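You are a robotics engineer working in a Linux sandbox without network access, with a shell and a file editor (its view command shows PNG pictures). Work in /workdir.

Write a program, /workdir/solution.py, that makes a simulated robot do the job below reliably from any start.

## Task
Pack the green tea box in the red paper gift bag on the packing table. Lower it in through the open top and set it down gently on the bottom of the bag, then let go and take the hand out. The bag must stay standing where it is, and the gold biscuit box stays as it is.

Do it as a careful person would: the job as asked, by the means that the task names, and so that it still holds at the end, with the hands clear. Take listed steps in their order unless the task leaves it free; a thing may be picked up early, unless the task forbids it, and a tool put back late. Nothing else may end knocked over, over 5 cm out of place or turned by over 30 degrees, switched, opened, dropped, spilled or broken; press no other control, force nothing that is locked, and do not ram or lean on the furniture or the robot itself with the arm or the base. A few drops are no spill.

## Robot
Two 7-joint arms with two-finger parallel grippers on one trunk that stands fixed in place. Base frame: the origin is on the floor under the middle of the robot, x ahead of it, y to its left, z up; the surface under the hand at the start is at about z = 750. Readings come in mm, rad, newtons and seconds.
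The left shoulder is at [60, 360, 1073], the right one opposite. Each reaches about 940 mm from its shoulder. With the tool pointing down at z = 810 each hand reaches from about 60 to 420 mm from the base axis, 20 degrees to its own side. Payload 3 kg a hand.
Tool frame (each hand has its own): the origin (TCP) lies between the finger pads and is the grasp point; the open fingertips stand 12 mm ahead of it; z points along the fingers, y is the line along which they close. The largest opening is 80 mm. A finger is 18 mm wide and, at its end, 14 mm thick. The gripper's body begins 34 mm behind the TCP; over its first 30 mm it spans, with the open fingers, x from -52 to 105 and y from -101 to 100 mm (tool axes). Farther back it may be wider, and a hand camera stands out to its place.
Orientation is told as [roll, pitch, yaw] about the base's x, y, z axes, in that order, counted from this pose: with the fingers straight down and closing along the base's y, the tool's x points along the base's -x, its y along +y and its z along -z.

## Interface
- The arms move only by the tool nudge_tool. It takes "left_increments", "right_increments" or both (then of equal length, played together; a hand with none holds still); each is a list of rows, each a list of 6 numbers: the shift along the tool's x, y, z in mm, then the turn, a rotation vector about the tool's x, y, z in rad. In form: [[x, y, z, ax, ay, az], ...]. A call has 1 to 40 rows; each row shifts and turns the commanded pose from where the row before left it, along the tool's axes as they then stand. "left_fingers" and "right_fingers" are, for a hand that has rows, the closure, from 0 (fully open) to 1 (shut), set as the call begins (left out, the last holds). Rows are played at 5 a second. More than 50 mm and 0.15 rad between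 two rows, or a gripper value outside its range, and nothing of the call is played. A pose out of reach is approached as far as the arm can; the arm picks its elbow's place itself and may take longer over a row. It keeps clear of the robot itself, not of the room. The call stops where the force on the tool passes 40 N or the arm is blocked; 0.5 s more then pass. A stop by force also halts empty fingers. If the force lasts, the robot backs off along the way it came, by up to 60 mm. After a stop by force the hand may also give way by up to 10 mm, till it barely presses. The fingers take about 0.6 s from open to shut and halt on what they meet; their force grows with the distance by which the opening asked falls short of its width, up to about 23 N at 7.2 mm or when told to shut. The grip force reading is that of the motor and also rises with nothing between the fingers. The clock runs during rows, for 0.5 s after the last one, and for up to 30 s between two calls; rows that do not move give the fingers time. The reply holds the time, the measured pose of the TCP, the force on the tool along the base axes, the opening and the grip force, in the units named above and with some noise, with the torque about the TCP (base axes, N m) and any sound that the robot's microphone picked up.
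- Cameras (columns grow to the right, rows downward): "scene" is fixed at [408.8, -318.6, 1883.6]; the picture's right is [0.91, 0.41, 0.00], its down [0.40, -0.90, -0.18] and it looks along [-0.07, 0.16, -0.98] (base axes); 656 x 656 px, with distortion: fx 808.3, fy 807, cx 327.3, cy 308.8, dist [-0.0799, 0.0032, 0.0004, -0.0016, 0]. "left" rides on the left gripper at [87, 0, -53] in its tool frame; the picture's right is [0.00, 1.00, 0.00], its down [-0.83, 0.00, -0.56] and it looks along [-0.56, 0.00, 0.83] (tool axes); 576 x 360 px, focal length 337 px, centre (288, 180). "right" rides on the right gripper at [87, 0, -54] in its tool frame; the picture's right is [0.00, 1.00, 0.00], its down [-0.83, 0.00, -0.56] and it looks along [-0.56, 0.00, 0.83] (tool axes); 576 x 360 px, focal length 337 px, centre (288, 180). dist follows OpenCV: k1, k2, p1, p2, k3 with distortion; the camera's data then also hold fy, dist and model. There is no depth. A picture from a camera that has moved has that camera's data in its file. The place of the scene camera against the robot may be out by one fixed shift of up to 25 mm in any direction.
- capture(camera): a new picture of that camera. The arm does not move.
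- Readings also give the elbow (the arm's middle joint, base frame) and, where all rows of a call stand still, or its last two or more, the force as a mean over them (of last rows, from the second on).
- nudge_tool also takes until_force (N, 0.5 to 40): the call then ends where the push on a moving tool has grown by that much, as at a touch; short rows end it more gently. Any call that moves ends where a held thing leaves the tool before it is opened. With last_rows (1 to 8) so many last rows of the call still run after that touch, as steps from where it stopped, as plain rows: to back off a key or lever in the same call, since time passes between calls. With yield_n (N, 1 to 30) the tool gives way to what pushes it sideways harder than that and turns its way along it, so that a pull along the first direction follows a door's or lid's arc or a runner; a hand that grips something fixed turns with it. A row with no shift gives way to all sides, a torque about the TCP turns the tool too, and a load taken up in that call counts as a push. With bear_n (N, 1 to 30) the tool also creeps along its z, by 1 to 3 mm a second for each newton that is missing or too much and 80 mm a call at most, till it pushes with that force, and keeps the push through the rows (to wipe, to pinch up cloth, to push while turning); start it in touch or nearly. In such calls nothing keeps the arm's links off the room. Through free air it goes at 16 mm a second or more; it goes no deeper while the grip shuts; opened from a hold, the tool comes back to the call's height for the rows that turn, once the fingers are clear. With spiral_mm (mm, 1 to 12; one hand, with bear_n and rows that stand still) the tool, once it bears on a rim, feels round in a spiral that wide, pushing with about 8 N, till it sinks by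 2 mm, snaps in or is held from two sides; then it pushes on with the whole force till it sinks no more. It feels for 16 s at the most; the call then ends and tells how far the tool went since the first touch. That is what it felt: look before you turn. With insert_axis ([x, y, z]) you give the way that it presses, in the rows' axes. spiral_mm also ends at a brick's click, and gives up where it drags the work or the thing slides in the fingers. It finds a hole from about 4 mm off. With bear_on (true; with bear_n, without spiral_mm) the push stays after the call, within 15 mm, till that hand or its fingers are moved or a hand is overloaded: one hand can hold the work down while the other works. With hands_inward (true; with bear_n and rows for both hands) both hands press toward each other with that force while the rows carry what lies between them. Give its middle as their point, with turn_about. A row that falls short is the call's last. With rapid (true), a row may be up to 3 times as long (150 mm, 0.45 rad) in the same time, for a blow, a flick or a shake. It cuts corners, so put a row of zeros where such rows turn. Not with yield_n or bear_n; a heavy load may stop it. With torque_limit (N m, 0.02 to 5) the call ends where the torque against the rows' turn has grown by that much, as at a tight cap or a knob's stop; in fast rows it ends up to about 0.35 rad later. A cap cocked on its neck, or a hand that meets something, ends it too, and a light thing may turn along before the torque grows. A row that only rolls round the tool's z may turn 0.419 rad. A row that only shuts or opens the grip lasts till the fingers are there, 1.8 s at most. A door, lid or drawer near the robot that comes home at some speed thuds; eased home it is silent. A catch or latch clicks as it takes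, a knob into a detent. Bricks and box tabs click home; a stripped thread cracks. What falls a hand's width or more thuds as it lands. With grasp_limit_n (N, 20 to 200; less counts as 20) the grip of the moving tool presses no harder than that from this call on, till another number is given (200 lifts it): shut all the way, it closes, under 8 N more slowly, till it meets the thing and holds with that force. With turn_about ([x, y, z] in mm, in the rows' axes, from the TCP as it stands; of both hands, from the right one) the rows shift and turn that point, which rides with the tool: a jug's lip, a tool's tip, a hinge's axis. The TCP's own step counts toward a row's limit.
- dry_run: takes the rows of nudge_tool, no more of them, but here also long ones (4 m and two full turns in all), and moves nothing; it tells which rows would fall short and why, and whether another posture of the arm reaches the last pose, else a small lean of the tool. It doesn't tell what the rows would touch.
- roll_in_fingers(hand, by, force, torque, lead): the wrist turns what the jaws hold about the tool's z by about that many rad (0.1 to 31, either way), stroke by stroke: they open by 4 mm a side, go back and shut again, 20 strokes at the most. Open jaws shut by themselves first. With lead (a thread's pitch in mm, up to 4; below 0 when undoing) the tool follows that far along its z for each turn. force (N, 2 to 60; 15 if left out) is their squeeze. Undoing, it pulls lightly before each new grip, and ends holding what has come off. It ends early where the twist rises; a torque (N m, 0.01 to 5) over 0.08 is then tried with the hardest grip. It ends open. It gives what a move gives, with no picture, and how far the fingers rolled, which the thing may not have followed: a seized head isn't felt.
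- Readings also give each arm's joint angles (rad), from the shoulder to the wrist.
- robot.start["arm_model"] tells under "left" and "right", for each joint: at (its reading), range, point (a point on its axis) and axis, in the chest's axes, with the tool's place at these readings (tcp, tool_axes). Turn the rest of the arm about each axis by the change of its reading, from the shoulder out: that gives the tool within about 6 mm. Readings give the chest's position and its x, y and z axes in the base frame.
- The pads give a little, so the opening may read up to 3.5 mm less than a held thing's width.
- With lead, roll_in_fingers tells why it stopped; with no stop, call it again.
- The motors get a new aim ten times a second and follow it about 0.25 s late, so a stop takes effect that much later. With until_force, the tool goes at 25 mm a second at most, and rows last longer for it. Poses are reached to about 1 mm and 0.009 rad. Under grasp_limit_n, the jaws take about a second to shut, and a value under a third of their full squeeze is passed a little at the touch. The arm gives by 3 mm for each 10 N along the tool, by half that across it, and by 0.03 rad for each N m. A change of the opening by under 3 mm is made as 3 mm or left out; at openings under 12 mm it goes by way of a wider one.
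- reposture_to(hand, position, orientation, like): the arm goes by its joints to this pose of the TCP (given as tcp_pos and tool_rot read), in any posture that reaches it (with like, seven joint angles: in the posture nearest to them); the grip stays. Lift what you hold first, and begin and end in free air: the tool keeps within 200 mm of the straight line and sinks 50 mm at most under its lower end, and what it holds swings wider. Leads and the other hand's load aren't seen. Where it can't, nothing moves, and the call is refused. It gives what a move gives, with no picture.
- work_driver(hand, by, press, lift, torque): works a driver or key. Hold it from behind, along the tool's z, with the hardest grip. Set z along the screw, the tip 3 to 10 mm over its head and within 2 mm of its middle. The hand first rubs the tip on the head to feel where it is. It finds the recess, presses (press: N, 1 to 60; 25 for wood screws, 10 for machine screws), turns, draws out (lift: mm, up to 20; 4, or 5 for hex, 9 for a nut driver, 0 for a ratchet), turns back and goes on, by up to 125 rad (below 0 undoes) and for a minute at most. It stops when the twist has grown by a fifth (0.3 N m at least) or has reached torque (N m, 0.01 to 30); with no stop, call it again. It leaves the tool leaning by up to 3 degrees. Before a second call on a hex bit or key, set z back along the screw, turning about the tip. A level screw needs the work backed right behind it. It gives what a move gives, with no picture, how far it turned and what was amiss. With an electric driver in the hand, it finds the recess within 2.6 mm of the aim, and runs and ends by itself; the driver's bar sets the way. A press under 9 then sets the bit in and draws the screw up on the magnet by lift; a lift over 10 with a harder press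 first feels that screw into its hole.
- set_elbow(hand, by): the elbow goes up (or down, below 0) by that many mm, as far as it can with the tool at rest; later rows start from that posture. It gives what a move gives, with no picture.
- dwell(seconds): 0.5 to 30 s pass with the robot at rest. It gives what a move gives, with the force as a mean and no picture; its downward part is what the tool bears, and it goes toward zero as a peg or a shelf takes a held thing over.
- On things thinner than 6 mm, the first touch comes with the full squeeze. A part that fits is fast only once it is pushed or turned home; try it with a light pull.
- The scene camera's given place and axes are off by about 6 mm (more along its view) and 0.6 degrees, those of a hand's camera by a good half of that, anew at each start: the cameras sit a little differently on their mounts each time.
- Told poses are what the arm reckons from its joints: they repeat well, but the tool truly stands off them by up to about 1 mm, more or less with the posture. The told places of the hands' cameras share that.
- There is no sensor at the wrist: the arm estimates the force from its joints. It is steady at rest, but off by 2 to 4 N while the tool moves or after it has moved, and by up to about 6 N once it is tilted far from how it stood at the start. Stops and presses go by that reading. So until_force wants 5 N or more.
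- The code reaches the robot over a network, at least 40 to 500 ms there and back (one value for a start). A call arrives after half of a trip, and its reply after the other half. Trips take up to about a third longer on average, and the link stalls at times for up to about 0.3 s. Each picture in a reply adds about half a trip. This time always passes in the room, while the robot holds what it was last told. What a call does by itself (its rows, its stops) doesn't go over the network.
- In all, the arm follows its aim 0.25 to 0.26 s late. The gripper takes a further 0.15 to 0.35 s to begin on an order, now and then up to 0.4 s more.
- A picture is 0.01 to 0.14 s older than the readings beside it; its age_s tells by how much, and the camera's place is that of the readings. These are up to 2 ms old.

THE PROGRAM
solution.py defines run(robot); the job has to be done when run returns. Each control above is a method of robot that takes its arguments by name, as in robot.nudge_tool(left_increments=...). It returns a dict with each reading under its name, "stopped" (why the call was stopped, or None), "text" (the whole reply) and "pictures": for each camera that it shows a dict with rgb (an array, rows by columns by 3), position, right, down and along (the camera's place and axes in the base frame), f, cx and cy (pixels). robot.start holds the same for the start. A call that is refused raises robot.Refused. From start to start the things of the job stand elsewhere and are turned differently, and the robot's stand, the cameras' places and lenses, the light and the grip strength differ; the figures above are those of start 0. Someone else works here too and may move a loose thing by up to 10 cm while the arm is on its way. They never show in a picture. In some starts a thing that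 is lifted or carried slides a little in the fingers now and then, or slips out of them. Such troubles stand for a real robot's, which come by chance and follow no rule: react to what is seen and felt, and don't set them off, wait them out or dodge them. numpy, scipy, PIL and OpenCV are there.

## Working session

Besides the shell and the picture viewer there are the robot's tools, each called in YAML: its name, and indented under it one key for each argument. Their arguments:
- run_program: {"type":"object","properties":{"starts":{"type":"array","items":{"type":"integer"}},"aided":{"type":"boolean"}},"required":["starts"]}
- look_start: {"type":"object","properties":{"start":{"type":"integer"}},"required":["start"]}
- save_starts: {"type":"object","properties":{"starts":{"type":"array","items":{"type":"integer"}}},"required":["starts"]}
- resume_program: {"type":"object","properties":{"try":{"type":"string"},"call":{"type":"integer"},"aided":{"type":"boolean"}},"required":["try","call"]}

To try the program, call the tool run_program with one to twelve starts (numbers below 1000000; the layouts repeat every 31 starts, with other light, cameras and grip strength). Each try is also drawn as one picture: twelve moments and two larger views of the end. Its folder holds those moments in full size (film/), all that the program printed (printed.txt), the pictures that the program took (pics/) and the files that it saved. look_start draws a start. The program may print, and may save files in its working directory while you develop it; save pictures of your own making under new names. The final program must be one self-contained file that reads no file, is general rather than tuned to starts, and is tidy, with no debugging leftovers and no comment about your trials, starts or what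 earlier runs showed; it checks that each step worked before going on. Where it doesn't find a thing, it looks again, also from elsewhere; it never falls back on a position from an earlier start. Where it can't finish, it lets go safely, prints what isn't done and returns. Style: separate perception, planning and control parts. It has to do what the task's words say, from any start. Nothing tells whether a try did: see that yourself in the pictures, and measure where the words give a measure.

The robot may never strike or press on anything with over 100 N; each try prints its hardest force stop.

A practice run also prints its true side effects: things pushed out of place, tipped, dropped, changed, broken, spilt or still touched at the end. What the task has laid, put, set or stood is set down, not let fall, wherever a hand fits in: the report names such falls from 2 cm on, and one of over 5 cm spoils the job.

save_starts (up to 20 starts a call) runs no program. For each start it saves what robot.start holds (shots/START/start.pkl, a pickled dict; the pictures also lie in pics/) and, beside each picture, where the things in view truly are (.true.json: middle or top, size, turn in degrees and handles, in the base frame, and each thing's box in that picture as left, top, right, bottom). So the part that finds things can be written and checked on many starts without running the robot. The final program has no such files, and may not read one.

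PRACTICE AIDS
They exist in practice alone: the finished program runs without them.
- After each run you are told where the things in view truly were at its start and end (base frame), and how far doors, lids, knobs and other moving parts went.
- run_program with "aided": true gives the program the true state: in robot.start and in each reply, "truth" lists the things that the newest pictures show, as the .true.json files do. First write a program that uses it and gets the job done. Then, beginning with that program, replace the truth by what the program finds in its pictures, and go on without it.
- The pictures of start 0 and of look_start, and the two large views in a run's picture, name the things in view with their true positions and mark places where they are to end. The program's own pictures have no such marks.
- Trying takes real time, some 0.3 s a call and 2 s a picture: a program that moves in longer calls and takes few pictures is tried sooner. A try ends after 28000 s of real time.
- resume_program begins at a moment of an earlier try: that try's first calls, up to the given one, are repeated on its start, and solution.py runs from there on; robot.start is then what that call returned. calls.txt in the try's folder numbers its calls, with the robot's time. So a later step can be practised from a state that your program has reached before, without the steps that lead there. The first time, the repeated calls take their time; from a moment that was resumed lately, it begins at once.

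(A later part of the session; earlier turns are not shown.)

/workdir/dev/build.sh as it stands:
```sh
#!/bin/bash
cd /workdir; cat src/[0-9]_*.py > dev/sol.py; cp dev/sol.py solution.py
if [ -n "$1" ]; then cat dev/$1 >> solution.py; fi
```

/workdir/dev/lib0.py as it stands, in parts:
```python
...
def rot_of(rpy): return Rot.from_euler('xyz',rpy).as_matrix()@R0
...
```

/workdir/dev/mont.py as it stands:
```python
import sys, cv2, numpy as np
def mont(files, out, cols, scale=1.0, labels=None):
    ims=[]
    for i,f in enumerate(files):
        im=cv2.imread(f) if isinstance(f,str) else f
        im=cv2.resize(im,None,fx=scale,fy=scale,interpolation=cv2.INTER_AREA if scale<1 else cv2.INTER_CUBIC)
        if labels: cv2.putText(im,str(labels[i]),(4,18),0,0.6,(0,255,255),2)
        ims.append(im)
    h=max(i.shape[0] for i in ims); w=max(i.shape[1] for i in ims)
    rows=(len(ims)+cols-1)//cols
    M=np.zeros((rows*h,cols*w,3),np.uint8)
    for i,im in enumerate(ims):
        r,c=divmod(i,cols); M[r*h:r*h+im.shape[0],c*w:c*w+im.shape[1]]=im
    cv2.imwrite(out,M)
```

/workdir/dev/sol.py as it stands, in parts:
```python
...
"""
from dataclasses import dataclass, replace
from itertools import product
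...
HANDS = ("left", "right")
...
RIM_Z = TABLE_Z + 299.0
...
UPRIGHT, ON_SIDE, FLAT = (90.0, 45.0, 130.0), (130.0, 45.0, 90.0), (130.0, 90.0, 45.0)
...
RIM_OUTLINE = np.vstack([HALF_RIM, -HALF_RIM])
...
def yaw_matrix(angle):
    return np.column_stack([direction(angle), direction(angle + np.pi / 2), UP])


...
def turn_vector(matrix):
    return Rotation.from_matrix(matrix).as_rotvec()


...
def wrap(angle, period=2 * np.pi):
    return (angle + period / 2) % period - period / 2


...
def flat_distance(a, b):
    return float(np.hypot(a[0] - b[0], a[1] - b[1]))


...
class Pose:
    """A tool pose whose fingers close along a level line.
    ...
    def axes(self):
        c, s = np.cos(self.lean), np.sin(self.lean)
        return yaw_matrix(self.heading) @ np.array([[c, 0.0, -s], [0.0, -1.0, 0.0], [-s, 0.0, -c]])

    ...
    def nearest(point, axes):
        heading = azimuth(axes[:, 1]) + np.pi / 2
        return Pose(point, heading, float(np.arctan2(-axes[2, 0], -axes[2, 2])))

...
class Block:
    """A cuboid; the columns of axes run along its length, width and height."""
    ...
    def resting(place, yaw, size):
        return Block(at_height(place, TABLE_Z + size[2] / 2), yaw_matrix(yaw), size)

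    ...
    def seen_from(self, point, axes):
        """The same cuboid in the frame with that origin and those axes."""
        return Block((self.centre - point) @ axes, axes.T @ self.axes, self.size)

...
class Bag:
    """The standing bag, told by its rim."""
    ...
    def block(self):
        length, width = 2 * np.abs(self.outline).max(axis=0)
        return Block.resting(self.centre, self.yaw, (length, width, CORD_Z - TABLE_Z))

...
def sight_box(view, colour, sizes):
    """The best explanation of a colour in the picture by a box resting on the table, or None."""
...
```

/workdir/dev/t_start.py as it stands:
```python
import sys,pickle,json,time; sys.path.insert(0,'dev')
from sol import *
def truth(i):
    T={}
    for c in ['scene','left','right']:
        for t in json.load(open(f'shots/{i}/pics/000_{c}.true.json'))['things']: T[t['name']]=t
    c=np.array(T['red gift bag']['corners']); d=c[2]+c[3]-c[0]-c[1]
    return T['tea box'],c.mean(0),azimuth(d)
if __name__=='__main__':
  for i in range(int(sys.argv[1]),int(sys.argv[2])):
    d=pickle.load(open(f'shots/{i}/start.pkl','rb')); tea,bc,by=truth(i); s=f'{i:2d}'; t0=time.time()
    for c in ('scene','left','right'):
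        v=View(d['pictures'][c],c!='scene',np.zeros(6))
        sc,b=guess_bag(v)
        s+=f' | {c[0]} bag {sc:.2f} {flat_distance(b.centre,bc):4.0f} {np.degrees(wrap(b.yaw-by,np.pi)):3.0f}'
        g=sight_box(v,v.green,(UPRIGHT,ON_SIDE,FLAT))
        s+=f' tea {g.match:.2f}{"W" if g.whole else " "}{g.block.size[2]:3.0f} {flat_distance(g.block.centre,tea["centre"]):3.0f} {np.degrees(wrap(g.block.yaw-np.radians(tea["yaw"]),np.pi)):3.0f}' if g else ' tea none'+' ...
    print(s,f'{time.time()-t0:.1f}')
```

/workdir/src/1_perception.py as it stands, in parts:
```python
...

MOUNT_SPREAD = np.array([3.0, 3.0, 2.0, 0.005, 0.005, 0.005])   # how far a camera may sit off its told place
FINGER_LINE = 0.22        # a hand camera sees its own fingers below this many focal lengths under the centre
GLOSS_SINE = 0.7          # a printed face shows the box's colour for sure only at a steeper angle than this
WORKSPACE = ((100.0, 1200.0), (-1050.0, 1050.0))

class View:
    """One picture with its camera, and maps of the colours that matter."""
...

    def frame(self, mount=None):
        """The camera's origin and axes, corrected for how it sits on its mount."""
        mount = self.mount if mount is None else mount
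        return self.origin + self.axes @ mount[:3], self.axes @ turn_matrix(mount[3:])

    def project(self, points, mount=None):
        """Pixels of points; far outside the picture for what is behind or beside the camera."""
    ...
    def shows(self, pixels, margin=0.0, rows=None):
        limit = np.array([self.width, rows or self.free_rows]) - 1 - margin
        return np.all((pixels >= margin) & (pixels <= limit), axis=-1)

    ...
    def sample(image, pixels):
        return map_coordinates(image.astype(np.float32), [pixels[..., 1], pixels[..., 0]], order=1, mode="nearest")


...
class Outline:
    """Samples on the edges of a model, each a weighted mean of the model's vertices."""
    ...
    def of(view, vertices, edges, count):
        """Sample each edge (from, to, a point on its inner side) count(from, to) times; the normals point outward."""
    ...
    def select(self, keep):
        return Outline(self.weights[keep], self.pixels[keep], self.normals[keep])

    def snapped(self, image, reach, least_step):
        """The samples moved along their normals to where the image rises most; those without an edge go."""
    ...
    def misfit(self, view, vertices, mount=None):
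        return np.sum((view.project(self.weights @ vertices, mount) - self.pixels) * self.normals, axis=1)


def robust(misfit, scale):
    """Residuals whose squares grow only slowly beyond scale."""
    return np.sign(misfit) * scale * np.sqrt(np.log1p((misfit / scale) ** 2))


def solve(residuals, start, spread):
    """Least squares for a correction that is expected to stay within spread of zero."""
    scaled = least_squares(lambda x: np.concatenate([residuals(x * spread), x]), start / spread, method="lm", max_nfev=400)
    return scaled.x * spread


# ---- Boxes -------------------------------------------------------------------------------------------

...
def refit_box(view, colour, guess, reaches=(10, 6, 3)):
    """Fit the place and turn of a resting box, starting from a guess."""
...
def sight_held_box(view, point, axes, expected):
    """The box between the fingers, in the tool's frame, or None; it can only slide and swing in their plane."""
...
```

View /workdir/dev/m.png

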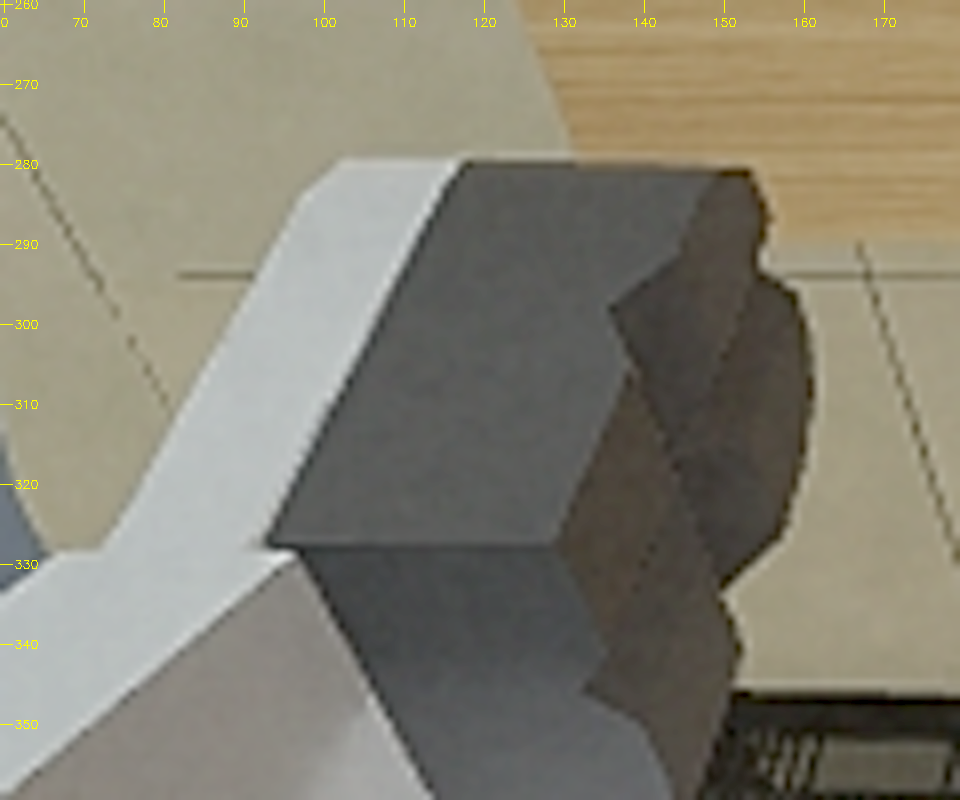

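```bash
cd /workdir; python - <<'E'
p='src/1_perception.py'; s=open(p).read()
s=s.replace('''# ---- Boxes ---''','''# ---- The hand camera's place on its mount ------------------------------------------------------------

def fit_mount(view, point, axes, opening):
    """The correction to a hand camera's told place that puts the black finger pads where it sees them, or None."""
    pad = PAD_OUTLINE + [0, opening / 2, 0]
    pads = [point + (pad * [1, side, 1]) @ axes.T for side in (1, -1)]
    vertices = np.vstack(pads)
    edges = [(len(pad) * k + a, len(pad) * k + b, pads[k].mean(axis=0)) for k in (0, 1) for a, b in PAD_EDGES]
    mount = np.zeros(6)
    for reach in (20, 12, 6, 3):
        outline = Outline.of(view.mounted(mount), vertices, edges, lambda a, b: 12)
        outline = outline.select(view.shows(outline.pixels, 3, view.height))
        found = outline.snapped(view.brightness, reach, 0.2)
        mount = solve(lambda x: robust(found.misfit(view, vertices, x), reach / 4), mount, MOUNT_SPREAD)
    return mount if np.sum(np.abs(found.misfit(view, vertices, mount)) < 1.0) > 40 else None


# ---- Boxes ---''')
s=s.replace('''    def frame(self, mount=None):''','''    def mounted(self, mount):
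        view = copy(self)
        view.mount = mount
        return view

    def frame(self, mount=None):''')
s=s.replace('''WORKSPACE = (''','''PAD_OUTLINE = np.array([[8.75, 1.0, 9.0], [8.75, 9.5, 9.0], [8.75, 9.5, -8.5], [8.75, 8.5, -8.5], [1.0, 8.5, -8.5]])
PAD_EDGES = ((0, 1), (1, 2), (3, 4))
WORKSPACE = (''')
open(p,'w').write(s)
p='src/0_head.py'; s=open(p).read()
s=s.replace("from dataclasses import","from copy import copy\nfrom dataclasses import")
open(p,'w').write(s)
E
bash dev/build.sh; cat > dev/fing3.py <<'E'
import sys,pickle; sys.path.insert(0,'dev')
import sol
from sol import *
from lib0 import rot_of
d=pickle.load(open(f'shots/2/start.pkl','rb')); v=View(d['pictures']['right'],True,np.zeros(6))
tcp=np.array(d['right_tcp_pos']); R=rot_of(d['right_tool_rot'])
def back(px,axis,val):
    o=(v.origin-tcp)@R; r=R.T@v.axes@np.array([(px[0]+.5-288)/336.9,(px[1]+.5-180)/336.9,1]); return o+r*(val-o[axis])/r[axis]
pts=[back(q,0,8.75) for q in [(148,280.3),(117,279.5),(92.5,328),(96.5,328.5)]]; pts.append(back((108,349),1,pts[3][1])); print(np.round(pts,2))
pad=np.array(pts)*[1,-1,1]-[0,40,0]; pad[0,2]=pad[1,2]
sol.PAD_OUTLINE=pad
VS=[]
for i in range(40):
    d=pickle.load(open(f'shots/{i}/start.pkl','rb'))
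    for h in HANDS: VS.append((View(d['pictures'][h],True,np.zeros(6)),np.array(d[h+'_tcp_pos']),rot_of(d[h+'_tool_rot']),d[h+'_gripper_width']))
for it in range(4):
    M=[fit_mount(*a) for a in VS]; ok=np.array([m for m in M if m is not None]); print(len(ok),np.round(ok.mean(0),4),np.round(ok.std(0),4))
    v,tcp,R,w=VS[0]; sh=R.T@v.axes@ok.mean(0)[:3]; rot=ok.mean(0)[3:]
    sh=sh+R.T@v.axes@np.cross(rot,v.axes.T@(tcp-v.origin))
    print('shift',sh)
    sol.PAD_OUTLINE=sol.PAD_OUTLINE-sh*[1,0,1]
    # outline refinement from mean residuals
    res=[]
    for (v,tcp,R,w),m in zip(VS,M):
        if m is None: continue
        row=[]
        for side in (1,-1):
            V=tcp+((sol.PAD_OUTLINE+[0,w/2,0])*[1,side,1])@R.T
            for a,b in PAD_EDGES:
                o=Outline.of(v.mounted(m),V,[(a,b,V.mean(0))],lambda a,b:12); o=o.select(v.shows(o.pixels,3,v.height)); f=o.snapped(v.brightness,3,0.2)
                row.append(np.median(f.misfit(v,V,m)) if len(f.pixels) else np.nan)
        res.append(row)
    print(np.round(np.nanmean(res,0),2),np.round(np.nanstd(res,0),2))
print(np.round(sol.PAD_OUTLINE,2).tolist())
print([i for i,m in enumerate(M) if m is None])
print(np.round(ok[:,:3],1).T)
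E
python dev/fing3.py
```

```text
[[  8.75 -38.99   8.94]
 [  8.75 -47.89   9.23]
 [  8.75 -47.75  -5.62]
 [  8.75 -46.69  -5.76]
 [ -0.65 -46.69  -5.71]]
63 [-2.5800e-02  1.1244e+00  1.5596e+00  1.7000e-03  0.0000e+00  4.0000e-04] [1.8065e+00 1.8341e+00 3.1661e+00 1.0000e-03 1.1000e-03 3.3000e-03]
shift [-1.71680435 -0.03986228  0.79833039]
[2.02 3.24 2.96 1.99 3.23 2.95] [0.23 0.23 0.23 0.57 0.25 0.23]
69 [4.720e-02 4.510e-02 5.144e-01 1.700e-03 0.000e+00 2.000e-04] [1.8282e+00 1.8593e+00 3.6081e+00 1.1000e-03 1.1000e-03 3.2000e-03]
shift [-0.23226775  0.03797597  0.5490732 ]
[-0.75  0.09  2.19 -0.7   0.08  2.18] [0.22 0.19 0.24 0.37 0.22 0.22]
70 [ 0.0189  0.1387  0.0576  0.0016 -0.      0.0002] [1.8295e+00 1.8481e+00 3.7216e+00 1.1000e-03 1.0000e-03 3.2000e-03]
shift [-0.0590472   0.0090431   0.10813139]
[ 0.1  -0.28  0.63  0.11 -0.3   0.62] [0.17 0.19 0.09 0.3  0.23 0.11]
72 [0.0413 0.0986 0.1747 0.0016 0.     0.0003] [1.8093e+00 1.8490e+00 3.9325e+00 1.2000e-03 1.1000e-03 3.2000e-03]
shift [-0.09054739  0.03333898  0.22959606]
[-0.2  -0.21  1.07 -0.15 -0.21  1.04] [0.17 0.2  0.13 0.32 0.23 0.15]
[[10.85, -1.01, 7.54], [10.85, 7.89, 7.54], [10.85, 7.75, -7.31], [10.85, 6.69, -7.44], [1.45, 6.69, -7.4]]
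[15, 20, 33, 36, 46, 48, 55, 60]
[[ 1.4 -0.8 -3.   0.2  0.9  0.3 -0.6  0.5  2.1 -4.6 -0.6  0.8 -2.8  0.2
  -2.5  2.8 -0.2 -1.  -0.6  0.2  1.6 -1.4  2.6  0.2  2.9  0.3  1.6  1.8
   0.9 -2.3  1.5  1.8 -4.2 -0.3  0.4  0.4  2.8  0.  -1.1 -3.4  0.8 -1.9
   1.3 -1.1 -0.3 -0.5 -0.4 -2.2  3.7 -0.8 -1.3 -1.6  0.3 -1.3 -0.5  3.7
  -1.2  1.   2.4  2.4  2.9  3.4 -2.2  0.   1.  -0.6 -0.9 -1.9  0.3 -1.5
   1.2 -0.4]
 [-1.9  1.   0.2  3.1 -0.3 -0.9 -0.5 -3.1 -2.4 -2.9  3.1  1.4  0.3  3.8
   0.8  0.6 -0.4  2.  -0.9  0.2  0.4 -0.4 -3.2 -0.7  0.5  0.   3.2  1.3
  -2.3 -4.3  2.4  1.1  2.9 -0.9  0.4 -1.5 -2.6 -2.4  0.6 -1.1 -1.1  2.2
  -4.9 -1.5 -0.5  0.7  1.3 -0.1  2.8  0.3  0.1  1.1 -0.5 -0.3 -0.6  2.8
  -2.1  1.   3.3 -0.   0.9 -3.   0.8  1.9  3.2  0.6  0.4 -0.5 -0.7  0.2
   1.4  1.2]
 [ 2.6 -0.   0.5 -1.6  3.3 -2.7 -2.9  3.3 -4.5 -0.8  4.3  1.6  5.6 -3.2
   2.2 -2.8  0.7 -1.4  7.9 -0.7  3.9 -2.3 -2.3  2.5 -3.  -4.7  0.4 -3.3
   7.9  0.3  4.8 -1.8 -3.4 -2.9  1.7  8.4  4.1  2.8 -1.9 -3.8  9.1 -5.7
  -0.8  7.9 -3.7 -3.9 -5.7 -1.   2.6  1.2  3.2  0.7  3.9  2.  -1.6 -1.
   4.4  4.5 -5.2 -4.6 -2.7 -2.6  1.1 -1.5 -3.4 -1.6 -5.3  8.3  7.7 -2.6
  -5.  -4.4]]
```

```bash
cd /workdir; python - <<'E'
p='src/1_perception.py'; s=open(p).read()
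old=s[s.index('def fit_mount('):s.index('# ---- Boxes ---')]
new='''def fit_mount(view, point, axes, opening):
    """The correction to a hand camera's told place that puts the black finger pads where it sees them, or None."""
    pad = PAD_OUTLINE + [0, opening / 2, 0]
    pads = [point + (pad * [1, side, 1]) @ axes.T for side in (1, -1)]
    vertices = np.vstack(pads)
    edges = [(len(pad) * k + a, len(pad) * k + b, pads[k].mean(axis=0)) for k in (0, 1) for a, b in PAD_EDGES]
    outline = Outline.of(view, vertices, edges, lambda a, b: 12)

    def contrast(mount):
        pixels = view.project(outline.weights @ vertices, mount)
        outside, inside = (view.sample(view.brightness, pixels + k * outline.normals) for k in (4, -4))
        return np.clip(outside - inside, -0.7, 0.7).sum()

    across, along = np.arange(-7.5, 8, 1.5), np.arange(-12, 13, 3)
    mount = max((np.array([*shift, 0, 0, 0]) for shift in product(across, across, along)), key=contrast)
    for reach in (6, 4, 3):
        outline = Outline.of(view.mounted(mount), vertices, edges, lambda a, b: 12)
        found = outline.select(view.shows(outline.pixels, 3, view.height)).snapped(view.brightness, reach, 0.2)
        mount = solve(lambda x: robust(found.misfit(view, vertices, x), reach / 4), mount, MOUNT_SPREAD)
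    return mount if np.sum(np.abs(found.misfit(view, vertices, mount)) < 1.0) > 36 else None


'''
s=s.replace(old,new)
s=s.replace("MOUNT_SPREAD = np.array([3.0, 3.0, 2.0, 0.005, 0.005, 0.005])","MOUNT_SPREAD = np.array([2.0, 2.0, 4.0, 0.002, 0.002, 0.004])")
s=s.replace("map_coordinates(image.astype(np.float32),","map_coordinates(np.asarray(image, np.float32),")
import re
s=re.sub(r"PAD_OUTLINE = .*","PAD_OUTLINE = np.array([[10.85,-1.0,7.54],[10.85,7.89,7.54],[10.85,7.75,-7.31],[10.85,6.69,-7.44],[1.45,6.69,-7.4]])",s,1)
open(p,'w').write(s)
E
bash dev/build.sh; cat > dev/fing3.py <<'E'
import sys,pickle,time; sys.path.insert(0,'dev')
import sol
from sol import *
from lib0 import rot_of
from t_start import truth
VS=[];TT=[]
for i in range(40):
    d=pickle.load(open(f'shots/{i}/start.pkl','rb'))
    for h in HANDS: VS.append((View(d['pictures'][h],True,np.zeros(6)),np.array(d[h+'_tcp_pos']),rot_of(d[h+'_tool_rot']),d[h+'_gripper_width'])); TT.append(truth(i))
for it in range(3):
    t=time.time()
    M=[fit_mount(*a) for a in VS]; ok=np.array([m for m in M if m is not None]); print(len(ok),np.round(ok.mean(0),4),np.round(ok.std(0),4),(time.time()-t)/80)
    mean=ok.mean(0); F=[]
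    for (v,tcp,R,w),m in zip(VS,M):
        if m is None: continue
        for side in (1,-1):
            V=tcp+((sol.PAD_OUTLINE+[0,w/2,0])*[1,side,1])@R.T
            o=Outline.of(v.mounted(m),V,[(a,b,V.mean(0)) for a,b in PAD_EDGES],lambda a,b:12); o=o.select(v.shows(o.pixels,3,v.height))
            F.append((v,tcp,R,w,side,m-mean,o.snapped(v.brightness,3,0.2)))
    P0=sol.PAD_OUTLINE.copy()
    def pad(x): return np.array([[x[0],x[1]-8.5,x[2]],[x[0],x[1],x[2]],[x[0],x[1],x[3]],[x[0],x[4],x[3]],[x[0]-9,x[4],x[3]]])
    x0=np.array([P0[0,0],P0[1,1],P0[1,2],P0[2,2],P0[3,1]])
    def res(x): return np.concatenate([robust(f.misfit(v,tcp+((pad(x)+[0,w/2,0])*[1,s,1])@R.T,m),0.5) for v,tcp,R,w,s,m,f in F])
    r=least_squares(res,x0); sol.PAD_OUTLINE=pad(r.x); print(np.round(r.x,2),np.sqrt(np.mean(r.fun**2)))
print([i for i,m in enumerate(M) if m is None])
E=[]
for (v,tcp,R,w),m,(tea,bc,by) in zip(VS,M,TT):
    if m is None: continue
    tb=Block.resting(tea['centre'],np.radians(tea['yaw']),UPRIGHT)
    a=refit_box(v,v.green,tb); b=refit_box(v.mounted(m),v.green,tb)
    if a.whole and a.match>0.75: E.append([*(a.block.centre-tb.centre)[:2],*(b.block.centre-tb.centre)[:2]])
E=np.array(E); print(len(E),E.mean(0),E.std(0),np.abs(E).max(0))
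E
python dev/fing3.py
```

```text
80 [ 2.293e-01 -3.690e-02  6.940e-01  3.000e-04  0.000e+00  2.000e-04] [2.0621e+00 1.9458e+00 4.3877e+00 2.0000e-04 3.0000e-04 3.1000e-03] 0.06648887693881989
[10.39  8.32  7.49 -9.4   5.21] 0.46444370040135197
80 [2.239e-01 7.010e-02 1.545e-01 1.000e-04 0.000e+00 1.000e-04] [2.0472e+00 1.9670e+00 4.3083e+00 2.0000e-04 3.0000e-04 3.3000e-03] 0.06501682698726655
[10.51  8.22  7.39 -9.22  5.31] 0.46824119078766735
80 [2.248e-01 8.620e-02 2.288e-01 1.000e-04 0.000e+00 1.000e-04] [2.0460e+00 1.9655e+00 4.2895e+00 2.0000e-04 3.0000e-04 3.3000e-03] 0.06520948112010956
[10.74  8.08  7.2  -9.17  5.35] 0.46699408038561474
[]
25 [-0.33335673 -1.68728624  0.29203767 -0.77235926] [2.97194993 4.20190817 2.26837263 2.71500267] [ 6.37097099 12.21686746  6.35046884  7.09562145]<stdin>:30: DeprecationWarning: 'count' is passed as positional argument
```

```bash
cd /workdir; python - <<'E'
p='dev/fing3.py'; s=open(p).read()
s=s.replace("return np.array([[x[0],x[1]-8.5,x[2]],[x[0],x[1],x[2]],[x[0],x[1],x[3]],[x[0],x[4],x[3]],[x[0]-9,x[4],x[3]]])","return np.array([[10,0,x[0]],[10,x[1],x[2]],[10,x[3],-7.0],[10,x[4],-7.0],[1,x[5],-7.0]])")
s=s.replace("x0=np.array([P0[0,0],P0[1,1],P0[1,2],P0[2,2],P0[3,1]])","x0=np.array([P0[0,2],P0[1,1],P0[1,2],P0[2,1],P0[3,1],P0[4,1]])")
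s=s.replace("range(3):","range(4):")
open(p,'w').write(s)
E
python dev/fing3.py
```

```text
80 [ 2.293e-01 -3.690e-02  6.940e-01  3.000e-04  0.000e+00  2.000e-04] [2.0621e+00 1.9458e+00 4.3877e+00 2.0000e-04 3.0000e-04 3.1000e-03] 0.07241998314857483
[7.74 8.48 7.88 8.68 7.56 7.52] 0.4641459917444266
80 [2.339e-01 6.050e-02 1.722e-01 0.000e+00 0.000e+00 2.000e-04] [2.0911e+00 1.9856e+00 4.4051e+00 2.0000e-04 4.0000e-04 3.3000e-03] 0.06690704524517059
[7.75 8.48 7.89 8.61 7.51 7.46] 0.4615606124583797
80 [2.338e-01 8.000e-02 2.505e-01 0.000e+00 0.000e+00 2.000e-04] [2.0901e+00 1.9840e+00 4.4004e+00 2.0000e-04 4.0000e-04 3.3000e-03] 0.06765663027763366
[7.75 8.47 7.89 8.61 7.5  7.47] 0.4630271285205085
80 [2.336e-01 8.060e-02 2.531e-01 0.000e+00 0.000e+00 2.000e-04] [2.0900e+00 1.9836e+00 4.4001e+00 2.0000e-04 4.0000e-04 3.3000e-03] 0.0671373188495636
[7.75 8.47 7.89 8.61 7.5  7.47] 0.46318186078556567
[]
25 [-0.33335673 -1.68728624  0.34680323 -0.70685559] [2.97194993 4.20190817 2.27987973 2.69750005] [ 6.37097099 12.21686746  6.40212025  6.91012277]
```

```bash
cd /workdir; python - <<'E'
import re
p='src/1_perception.py'; s=open(p).read()
s=re.sub(r"PAD_OUTLINE = .*","PAD_OUTLINE = np.array([[10, 0, 7.8], [10, 8.5, 7.8], [10, 8.5, -7], [10, 7.5, -7], [1, 7.5, -7]])",s,count=1)
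open(p,'w').write(s)
E
bash dev/build.sh; cat > dev/t_rim.py <<'E'
import sys,pickle,json,time; sys.path.insert(0,'dev')
from sol import *
from mont import mont
from lib0 import rot_of
from ov import draw_block
P=pickle.load(open('runs/003_start0/pics.pkl','rb'))
print([t for t in P[0]['truth']['things']] if isinstance(P[0]['truth'],dict) else P[0]['truth'])
def vw(p):
    h=p['cam']; v=View(p,True,np.zeros(6)); m=fit_mount(v,np.array(p['state'][h+'_tcp_pos']),rot_of(p['state'][h+'_tool_rot']),p['state'][h+'_gripper_width']); print(np.round(m,4)); return v.mounted(m)
vs=[vw(P[i]) for i in range(6)]
bc=np.array([501,-350,RIM_Z]); by=np.radians(-93)+np.pi
bag=Bag(bc,by,RIM_OUTLINE); V0=bag.rim; n=len(V0); Rz=yaw_matrix(by)
x=np.zeros((n,3)); across=np.abs(RIM_OUTLINE[:,1])>60
corner=np.abs(RIM_OUTLINE[:,0])==185
sp=np.column_stack([np.where(across&~corner,0.01,4),np.where(across|(RIM_OUTLINE[:,1]==0),4,0.01),np.full(n,3.)]).ravel()
for reach in (12,8,5,3,3):
    V=V0+x.reshape(n,3)@Rz.T
    F=[]
    for v in vs:
        o=Outline.of(v,V,[(i,(i+1)%n,bc) for i in range(n)],lambda a,b:int(np.linalg.norm(V[a]-V[b])/4)+1); o=o.select(v.shows(o.pixels,4)); F.append(o.snapped(v.warmth,reach,0.1))
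    res=lambda y:np.concatenate([f.misfit(v,V0+y.reshape(n,3)@Rz.T) for v,f in zip(vs,F)])
    x=least_squares(lambda y:np.concatenate([robust(res(y*sp),reach/3),y]),x.ravel()/sp).x*sp
    print(np.median(np.abs(res(x))),len(res(x)))
x=x.reshape(n,3); print(np.round(np.column_stack([RIM_OUTLINE+x[:,:2],x[:,2]]),1))
V=V0+x@Rz.T; ims=[]
for v,p,f in zip(vs,P,F):
    S=2; im=cv2.resize(np.ascontiguousarray(p['rgb'][...,::-1]),None,fx=S,fy=S,interpolation=cv2.INTER_CUBIC)
    q=(v.project(V)+0.5)*S-0.5; cv2.polylines(im,[np.round(q*8).astype(np.int32)],True,(255,255,0),1,cv2.LINE_AA,3)
    for q in f.pixels: cv2.circle(im,tuple(np.round((q+.5)*S-.5).astype(int)),1,(255,0,0),-1)
    ims.append(im[:520])
mont([ims[i] for i in (0,1,2,4)],'dev/m.png',2,0.8)
P=pickle.load(open('runs/006_start0/pics.pkl','rb'))
tb=Block.resting([333,-70],-np.pi/2,UPRIGHT)
v=vw(P[1]); s=refit_box(v,v.green,tb,(40,20,10,5)); print('pregrasp',s.block.centre,np.degrees(s.block.yaw),s.match)
exp=None
for i in (3,4,5,13,16):
    p=P[i]; tcp=np.array(p['state']['right_tcp_pos']); R=rot_of(p['state']['right_tool_rot'])
    exp=exp or tb.seen_from(tcp,R)
    b=sight_held_box(View(p,True,v.mount),tcp,R,exp)
    print(i,None if b is None else (np.round(b.centre-exp.centre,1),np.round(np.degrees(turn_vector(b.axes@exp.axes.T)),2)))
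E
python dev/t_rim.py
```

```text
[{'name': 'tea box', 'centre': [333.0, -70.0, 815.0], 'size': [90.0, 45.0, 130.0], 'yaw': -90.0, 'tilt': 0, 'foot_top_z': [750.0, 880.0]}, {'name': 'red gift bag', 'centre': [501.0, -350.0, 883.0], 'corners': [[580.0, -174.0, 750.0], [440.0, -166.0, 750.0], [420.0, -526.0, 750.0], [560.0, -534.0, 750.0]], 'top_z': 1051.0}, {'name': 'red cord', 'centre': [437.0, -346.0, 1009.0], 'corners': [[432.0, -286.0, 1015.0], [427.0, -289.0, 1031.0], [421.0, -402.0, 1031.0], [426.0, -406.0, 1015.0]], 'top_z': 1053.0}]
[-1.0057e+00  1.3107e+00 -4.3560e-01 -0.0000e+00  3.0000e-04  6.1000e-03]
[-7.901e-01  1.349e+00 -4.585e-01  0.000e+00  2.000e-04  4.600e-03]
[-1.0880e-01  1.3071e+00 -4.6290e-01 -0.0000e+00  3.0000e-04  5.2000e-03]
[-8.2890e-01  1.1054e+00 -8.4250e-01  0.0000e+00  2.0000e-04  5.3000e-03]
[-7.5660e-01  1.1395e+00 -6.8420e-01  0.0000e+00  3.0000e-04  5.1000e-03]
[-7.4180e-01  1.4844e+00 -9.7190e-01  1.0000e-04  2.0000e-04  5.7000e-03]
0.40070122718836887 1186
0.379789482794178 1220
0.38183706677312224 1224
0.3807214370266693 1236
0.37799142159292587 1236
[[-182.9  -67.8   -4.3]
 [-150.   -68.8   -3.7]
 [ -75.   -76.    -3.7]
 [   0.   -80.6   -3.6]
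 [  75.   -75.6   -3.3]
 [ 150.   -70.7   -3.9]
 [ 182.1  -69.3   -3.7]
 [ 171.4  -35.    -5.2]
 [ 161.1   -0.4   -5.9]
 [ 171.7   35.    -5.8]
 [ 182.1   68.9   -3.5]
 [ 150.    67.1   -1.3]
 [  75.    70.5   -2. ]
 [   0.    73.1   -2.4]
 [ -75.    69.4   -2.1]
 [-150.    68.6   -2.9]
 [-180.3   69.9   -3.1]
 [-169.7   35.    -4.6]
 [-161.6    0.4   -7.3]
 [-171.9  -35.    -5.6]]
[ 3.8570e-01  1.5173e+00 -1.7030e+00 -0.0000e+00  4.0000e-04  4.2000e-03]
pregrasp [333.31190287 -71.69707504 815.        ] -89.86326304679801 0.6761904761904762
3 (array([-0.9,  0.4,  0.4]), array([-0.  ,  0.07,  0.  ]))
4 (array([-0.7,  0.4,  0.3]), array([-0.  ,  0.07,  0.  ]))
5 (array([0.6, 0.2, 0.1]), array([ 0.  , -0.04, -0.  ]))
13 (array([ 0.4,  0.5, -0. ]), array([0.  , 0.15, 0.  ]))
16 (array([2.6, 0.6, 5.3]), array([-0. ,  0.2, -0. ]))
```

View /workdir/dev/m.png

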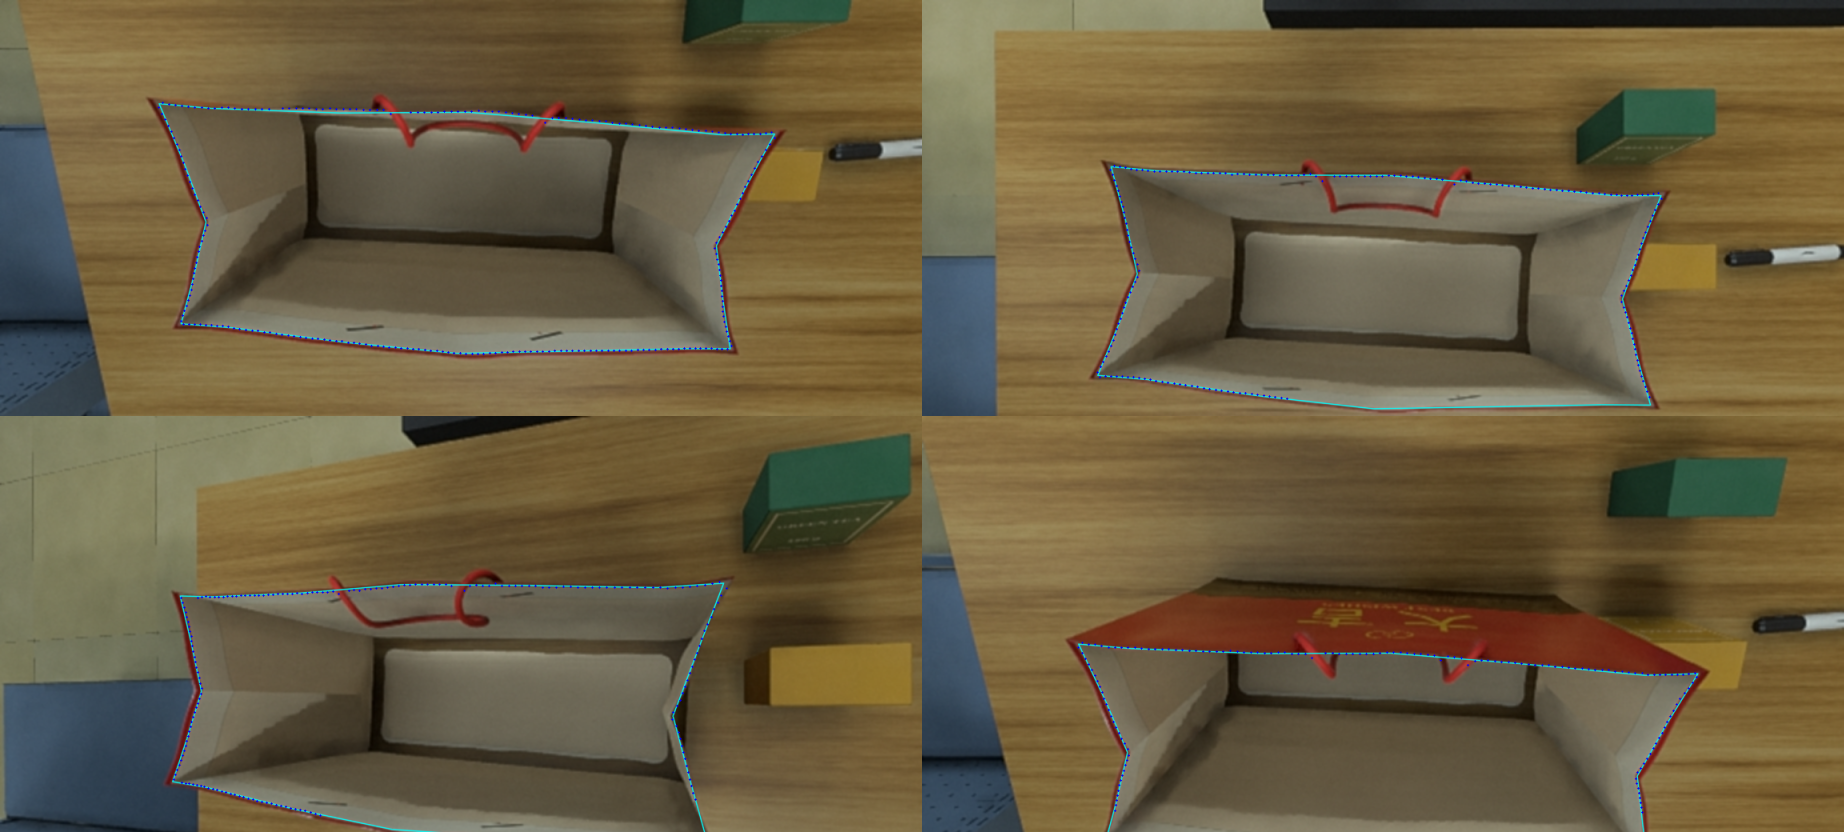

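```bash
cd /workdir; cat > dev/lay.py <<'E'
import sys,pickle,json,time; sys.path.insert(0,'dev')
from sol import *
from t_start import truth
from lib0 import rot_of
np.set_printoptions(suppress=True,linewidth=200)
for i in range(31):
    d=pickle.load(open(f'shots/{i}/start.pkl','rb')); tea,bc,by=truth(i)
    best=None
    for c in ('scene','left','right'):
        v=View(d['pictures'][c],c!='scene',np.zeros(6)); g=sight_box(v,v.gold,(UPRIGHT,))
        if g and (best is None or g.match>best[0].match): best=(g,c)
    gs=f"{np.round(best[0].block.centre[:2])} {np.degrees(wrap(best[0].block.yaw,np.pi)):4.0f} m{best[0].match:.2f}{best[1][0]} d{flat_distance(best[0].block.centre,tea['centre']):.0f}" if best else None
    hs=' '.join(f"{h[0]}{np.round(d[h+'_tcp_pos'])} {np.degrees(Pose.nearest(0,rot_of(d[h+'_tool_rot'])).heading):.0f}" for h in HANDS)
    print(i,'bag',np.round(bc[:2]),f'{np.degrees(wrap(by,np.pi)):.0f}','tea',tea['centre'][:2],tea['yaw'],'gold',gs,hs)
print(d.keys()); print(json.dumps(d['arm_model']['right']))
E
python dev/lay.py
```

```text
0 bag [ 500. -350.] 87 tea [333.0, -70.0] -90.0 gold [482. -69.]   90 m0.87l d149 l[ 330.  -62. 1322.] 180 r[ 415. -496. 1337.] 180
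1 bag [742.  35.] 42 tea [813.0, 361.0] -135.0 gold [904. 238.]   45 m0.71s d153 l[ 466.  321. 1278.] 180 r[ 498. -155. 1294.] 180
2 bag [ 500. -400.] 87 tea [479.0, -167.0] -75.0 gold [ 647. -206.]  -88 m0.77l d172 l[ 329.  -66. 1329.] 180 r[ 379. -453. 1284.] 180
3 bag [500. -50.] 87 tea [629.0, 339.0] -142.0 gold [735. 226.]  -87 m0.83l d154 l[ 436.  320. 1320.] 180 r[ 461. -151. 1337.] 180
4 bag [ 500. -350.] 87 tea [454.0, -18.0] -41.0 gold [730. -68.]   90 m0.79l d280 l[ 407.  -58. 1345.] 180 r[ 428. -443. 1310.] 180
5 bag [500. -50.] 87 tea [559.0, 332.0] 30.0 gold [569. 230.]   89 m0.81s d102 l[ 482.  342. 1342.] 180 r[ 478.  -80. 1302.] 180
6 bag [ 500. -350.] 87 tea [746.0, 35.0] 151.0 gold [780. -70.]  -87 m0.90l d110 l[ 484.   30. 1282.] 180 r[ 460. -378. 1348.] 180
7 bag [500.  50.] 87 tea [378.0, 330.0] -90.0 gold [526. 336.]   90 m0.75l d148 l[ 403.  378. 1342.] 180 r[ 410.  -11. 1323.] 180
8 bag [ 550. -300.] 87 tea [397.0, -20.0] -90.0 gold [542.   1.]   88 m0.77s d147 l[ 335.  -14. 1371.] 180 r[ 437. -397. 1283.] 180
9 bag [ 500. -400.] 87 tea [638.0, 140.0] -45.0 gold [643. -54.]  -90 m0.81l d194 l[ 484.   27. 1279.] 180 r[ 502. -471. 1323.] 180
10 bag [500.  50.] 87 tea [731.0, 359.0] 110.0 gold [643. 393.]   89 m0.95l d94 l[ 417.  366. 1279.] 180 r[ 406.  -64. 1365.] 180
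11 bag [ 500. -400.] 87 tea [453.0, -154.0] -110.0 gold [ 581. -122.]  -89 m0.81l d132 l[ 405.  -68. 1293.] 180 r[ 361. -450. 1333.] 180
12 bag [ 500. -350.] 87 tea [470.0, -90.0] -94.0 gold [539. -75.]   90 m0.82l d71 l[ 484.  -36. 1306.] 180 r[ 340. -445. 1288.] 180
13 bag [ 500. -300.] 87 tea [634.0, 85.0] -143.0 gold [646. -56.]  -89 m0.87l d142 l[ 482.   58. 1303.] 180 r[ 411. -335. 1336.] 180
14 bag [ 500. -350.] 87 tea [480.0, -5.0] -148.0 gold [ 643. -169.]  -87 m0.84l d231 l[ 411.   18. 1368.] 180 r[ 455. -466. 1290.] 180
15 bag [ 500. -350.] 87 tea [582.0, 55.0] 124.0 gold [760. -73.]  -87 m0.93l d219 l[ 485.    5. 1291.] 180 r[ 506. -421. 1299.] 180
16 bag [500. -50.] 87 tea [584.0, 335.0] -165.0 gold [602. 227.]   89 m0.79s d109 l[ 506.  366. 1315.] 180 r[ 567. -134. 1300.] 180
17 bag [ 500. -350.] 87 tea [589.0, -96.0] -111.0 gold [704. -68.]   89 m0.79s d119 l[ 485.  -10. 1299.] 180 r[ 427. -493. 1356.] 180
18 bag [ 500. -300.] 87 tea [567.0, 50.0] 155.0 gold [782. -26.]  -87 m0.91l d228 l[ 406.   58. 1361.] 180 r[ 539. -440. 1353.] 180
19 bag [500.  50.] 87 tea [493.0, 326.0] 110.0 gold [643. 271.]  -89 m0.80l d160 l[ 523.  384. 1285.] 180 r[ 514.  -43. 1296.] 180
20 bag [ 500. -400.] 87 tea [319.0, -120.0] -90.0 gold [ 463. -124.]  -89 m0.82l d145 l[ 409.  -16. 1324.] 180 r[ 365. -461. 1306.] 180
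21 bag [500. -50.] 87 tea [566.0, 319.0] -164.0 gold [702. 229.]  -90 m0.85r d163 l[ 392.  286. 1362.] 180 r[ 548. -125. 1301.] 180
22 bag [ 500. -350.] 87 tea [632.0, 4.0] 43.0 gold [ 648. -199.]  -88 m0.87l d203 l[ 485.   16. 1288.] 180 r[ 477. -500. 1305.] 180
23 bag [ 500. -350.] 87 tea [591.0, 124.0] -92.0 gold [605. -72.]  -89 m0.88l d197 l[ 484.   32. 1274.] 180 r[ 372. -396. 1366.] 180
24 bag [ 550. -100.] 87 tea [515.0, 140.0] -113.0 gold [591. 187.]  -90 m0.68l d90 l[ 498.  179. 1262.] 180 r[ 568. -276. 1341.] 180
25 bag [500.  50.] 87 tea [356.0, 330.0] -90.0 gold [518. 333.]   89 m0.78s d162 l[ 416.  331. 1309.] 180 r[ 481.  -58. 1308.] 180
26 bag [ 500. -350.] 87 tea [331.0, -70.0] -90.0 gold [462. -58.]   89 m0.75s d132 l[ 410.  -15. 1334.] 180 r[ 421. -532. 1370.] 180
27 bag [ 500. -400.] 87 tea [314.0, -120.0] -90.0 gold [ 461. -125.]  -90 m0.96l d147 l[ 484.  -22. 1305.] 180 r[ 268. -405. 1318.] 180
28 bag [500. 250.] 87 tea [538.0, 642.0] -83.0 gold [518. 535.]  -89 m0.82s d109 l[ 408.  516. 1306.] 180 r[ 405.   69. 1292.] 180
29 bag [ 500. -350.] 87 tea [593.0, -32.0] 65.0 gold [492. -67.]  -88 m0.88l d107 l[ 485.   14. 1299.] 180 r[ 479. -509. 1300.] 180
30 bag [ 500. -350.] 87 tea [524.0, -60.0] -26.0 gold [616. -59.]  -89 m0.86s d92 l[ 333.  -41. 1371.] 180 r[ 366. -383. 1312.] 180
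dict_keys(['stopped', 'text', 'time', 'left_tcp_pos', 'left_tool_rot', 'left_wrist_force', 'left_torque', 'left_gripper_width', 'left_grip_force', 'left_joint angles', 'left_elbow', 'right_tcp_pos', 'right_tool_rot', 'right_wrist_force', 'right_torque', 'right_gripper_width', 'right_grip_force', 'right_joint angles', 'right_elbow', 'chest position', 'chest axes', 'pictures', 'arm_model'])
{"at": [0.09372, -0.71209, -0.09687, 2.08933, -0.06458, 1.76121, 0.00855], "range": [[-2.86234, 2.86234], [-1.72788, 1.72788], [-2.86234, 2.86234], [0.10472, 3.03687], [-2.86234, 2.86234], [-0.57596, 3.12414], [-3.64774, 2.07694]], "point": [[60.0, -360.0, 0.0], [60.0, -360.0, 0.0], [-145.6, -379.3, 239.2], [-82.9, -381.4, 292.9], [278.5, -383.8, 446.5], [278.5, -383.8, 446.5], [366.6, -383.1, 339.5]], "axis": [[0.0, 0.0, 1.0], [-0.0936, 0.9956, 0.0], [-0.6505, -0.0612, 0.757], [-0.0203, 0.9978, 0.0631], [0.9818, 0.008, 0.1896], [-0.0081, 1.0, -0.0002], [0.0003, -0.0002, -1.0]], "slides": [false, false, false, false, false, false, false], "tcp": [366.6, -383.1, 239.5], "tool_axes": [[-1.0, 0.0004, -0.0003], [0.0004, 1.0, -0.0002], [0.0003, -0.0002, -1.0]]}
```

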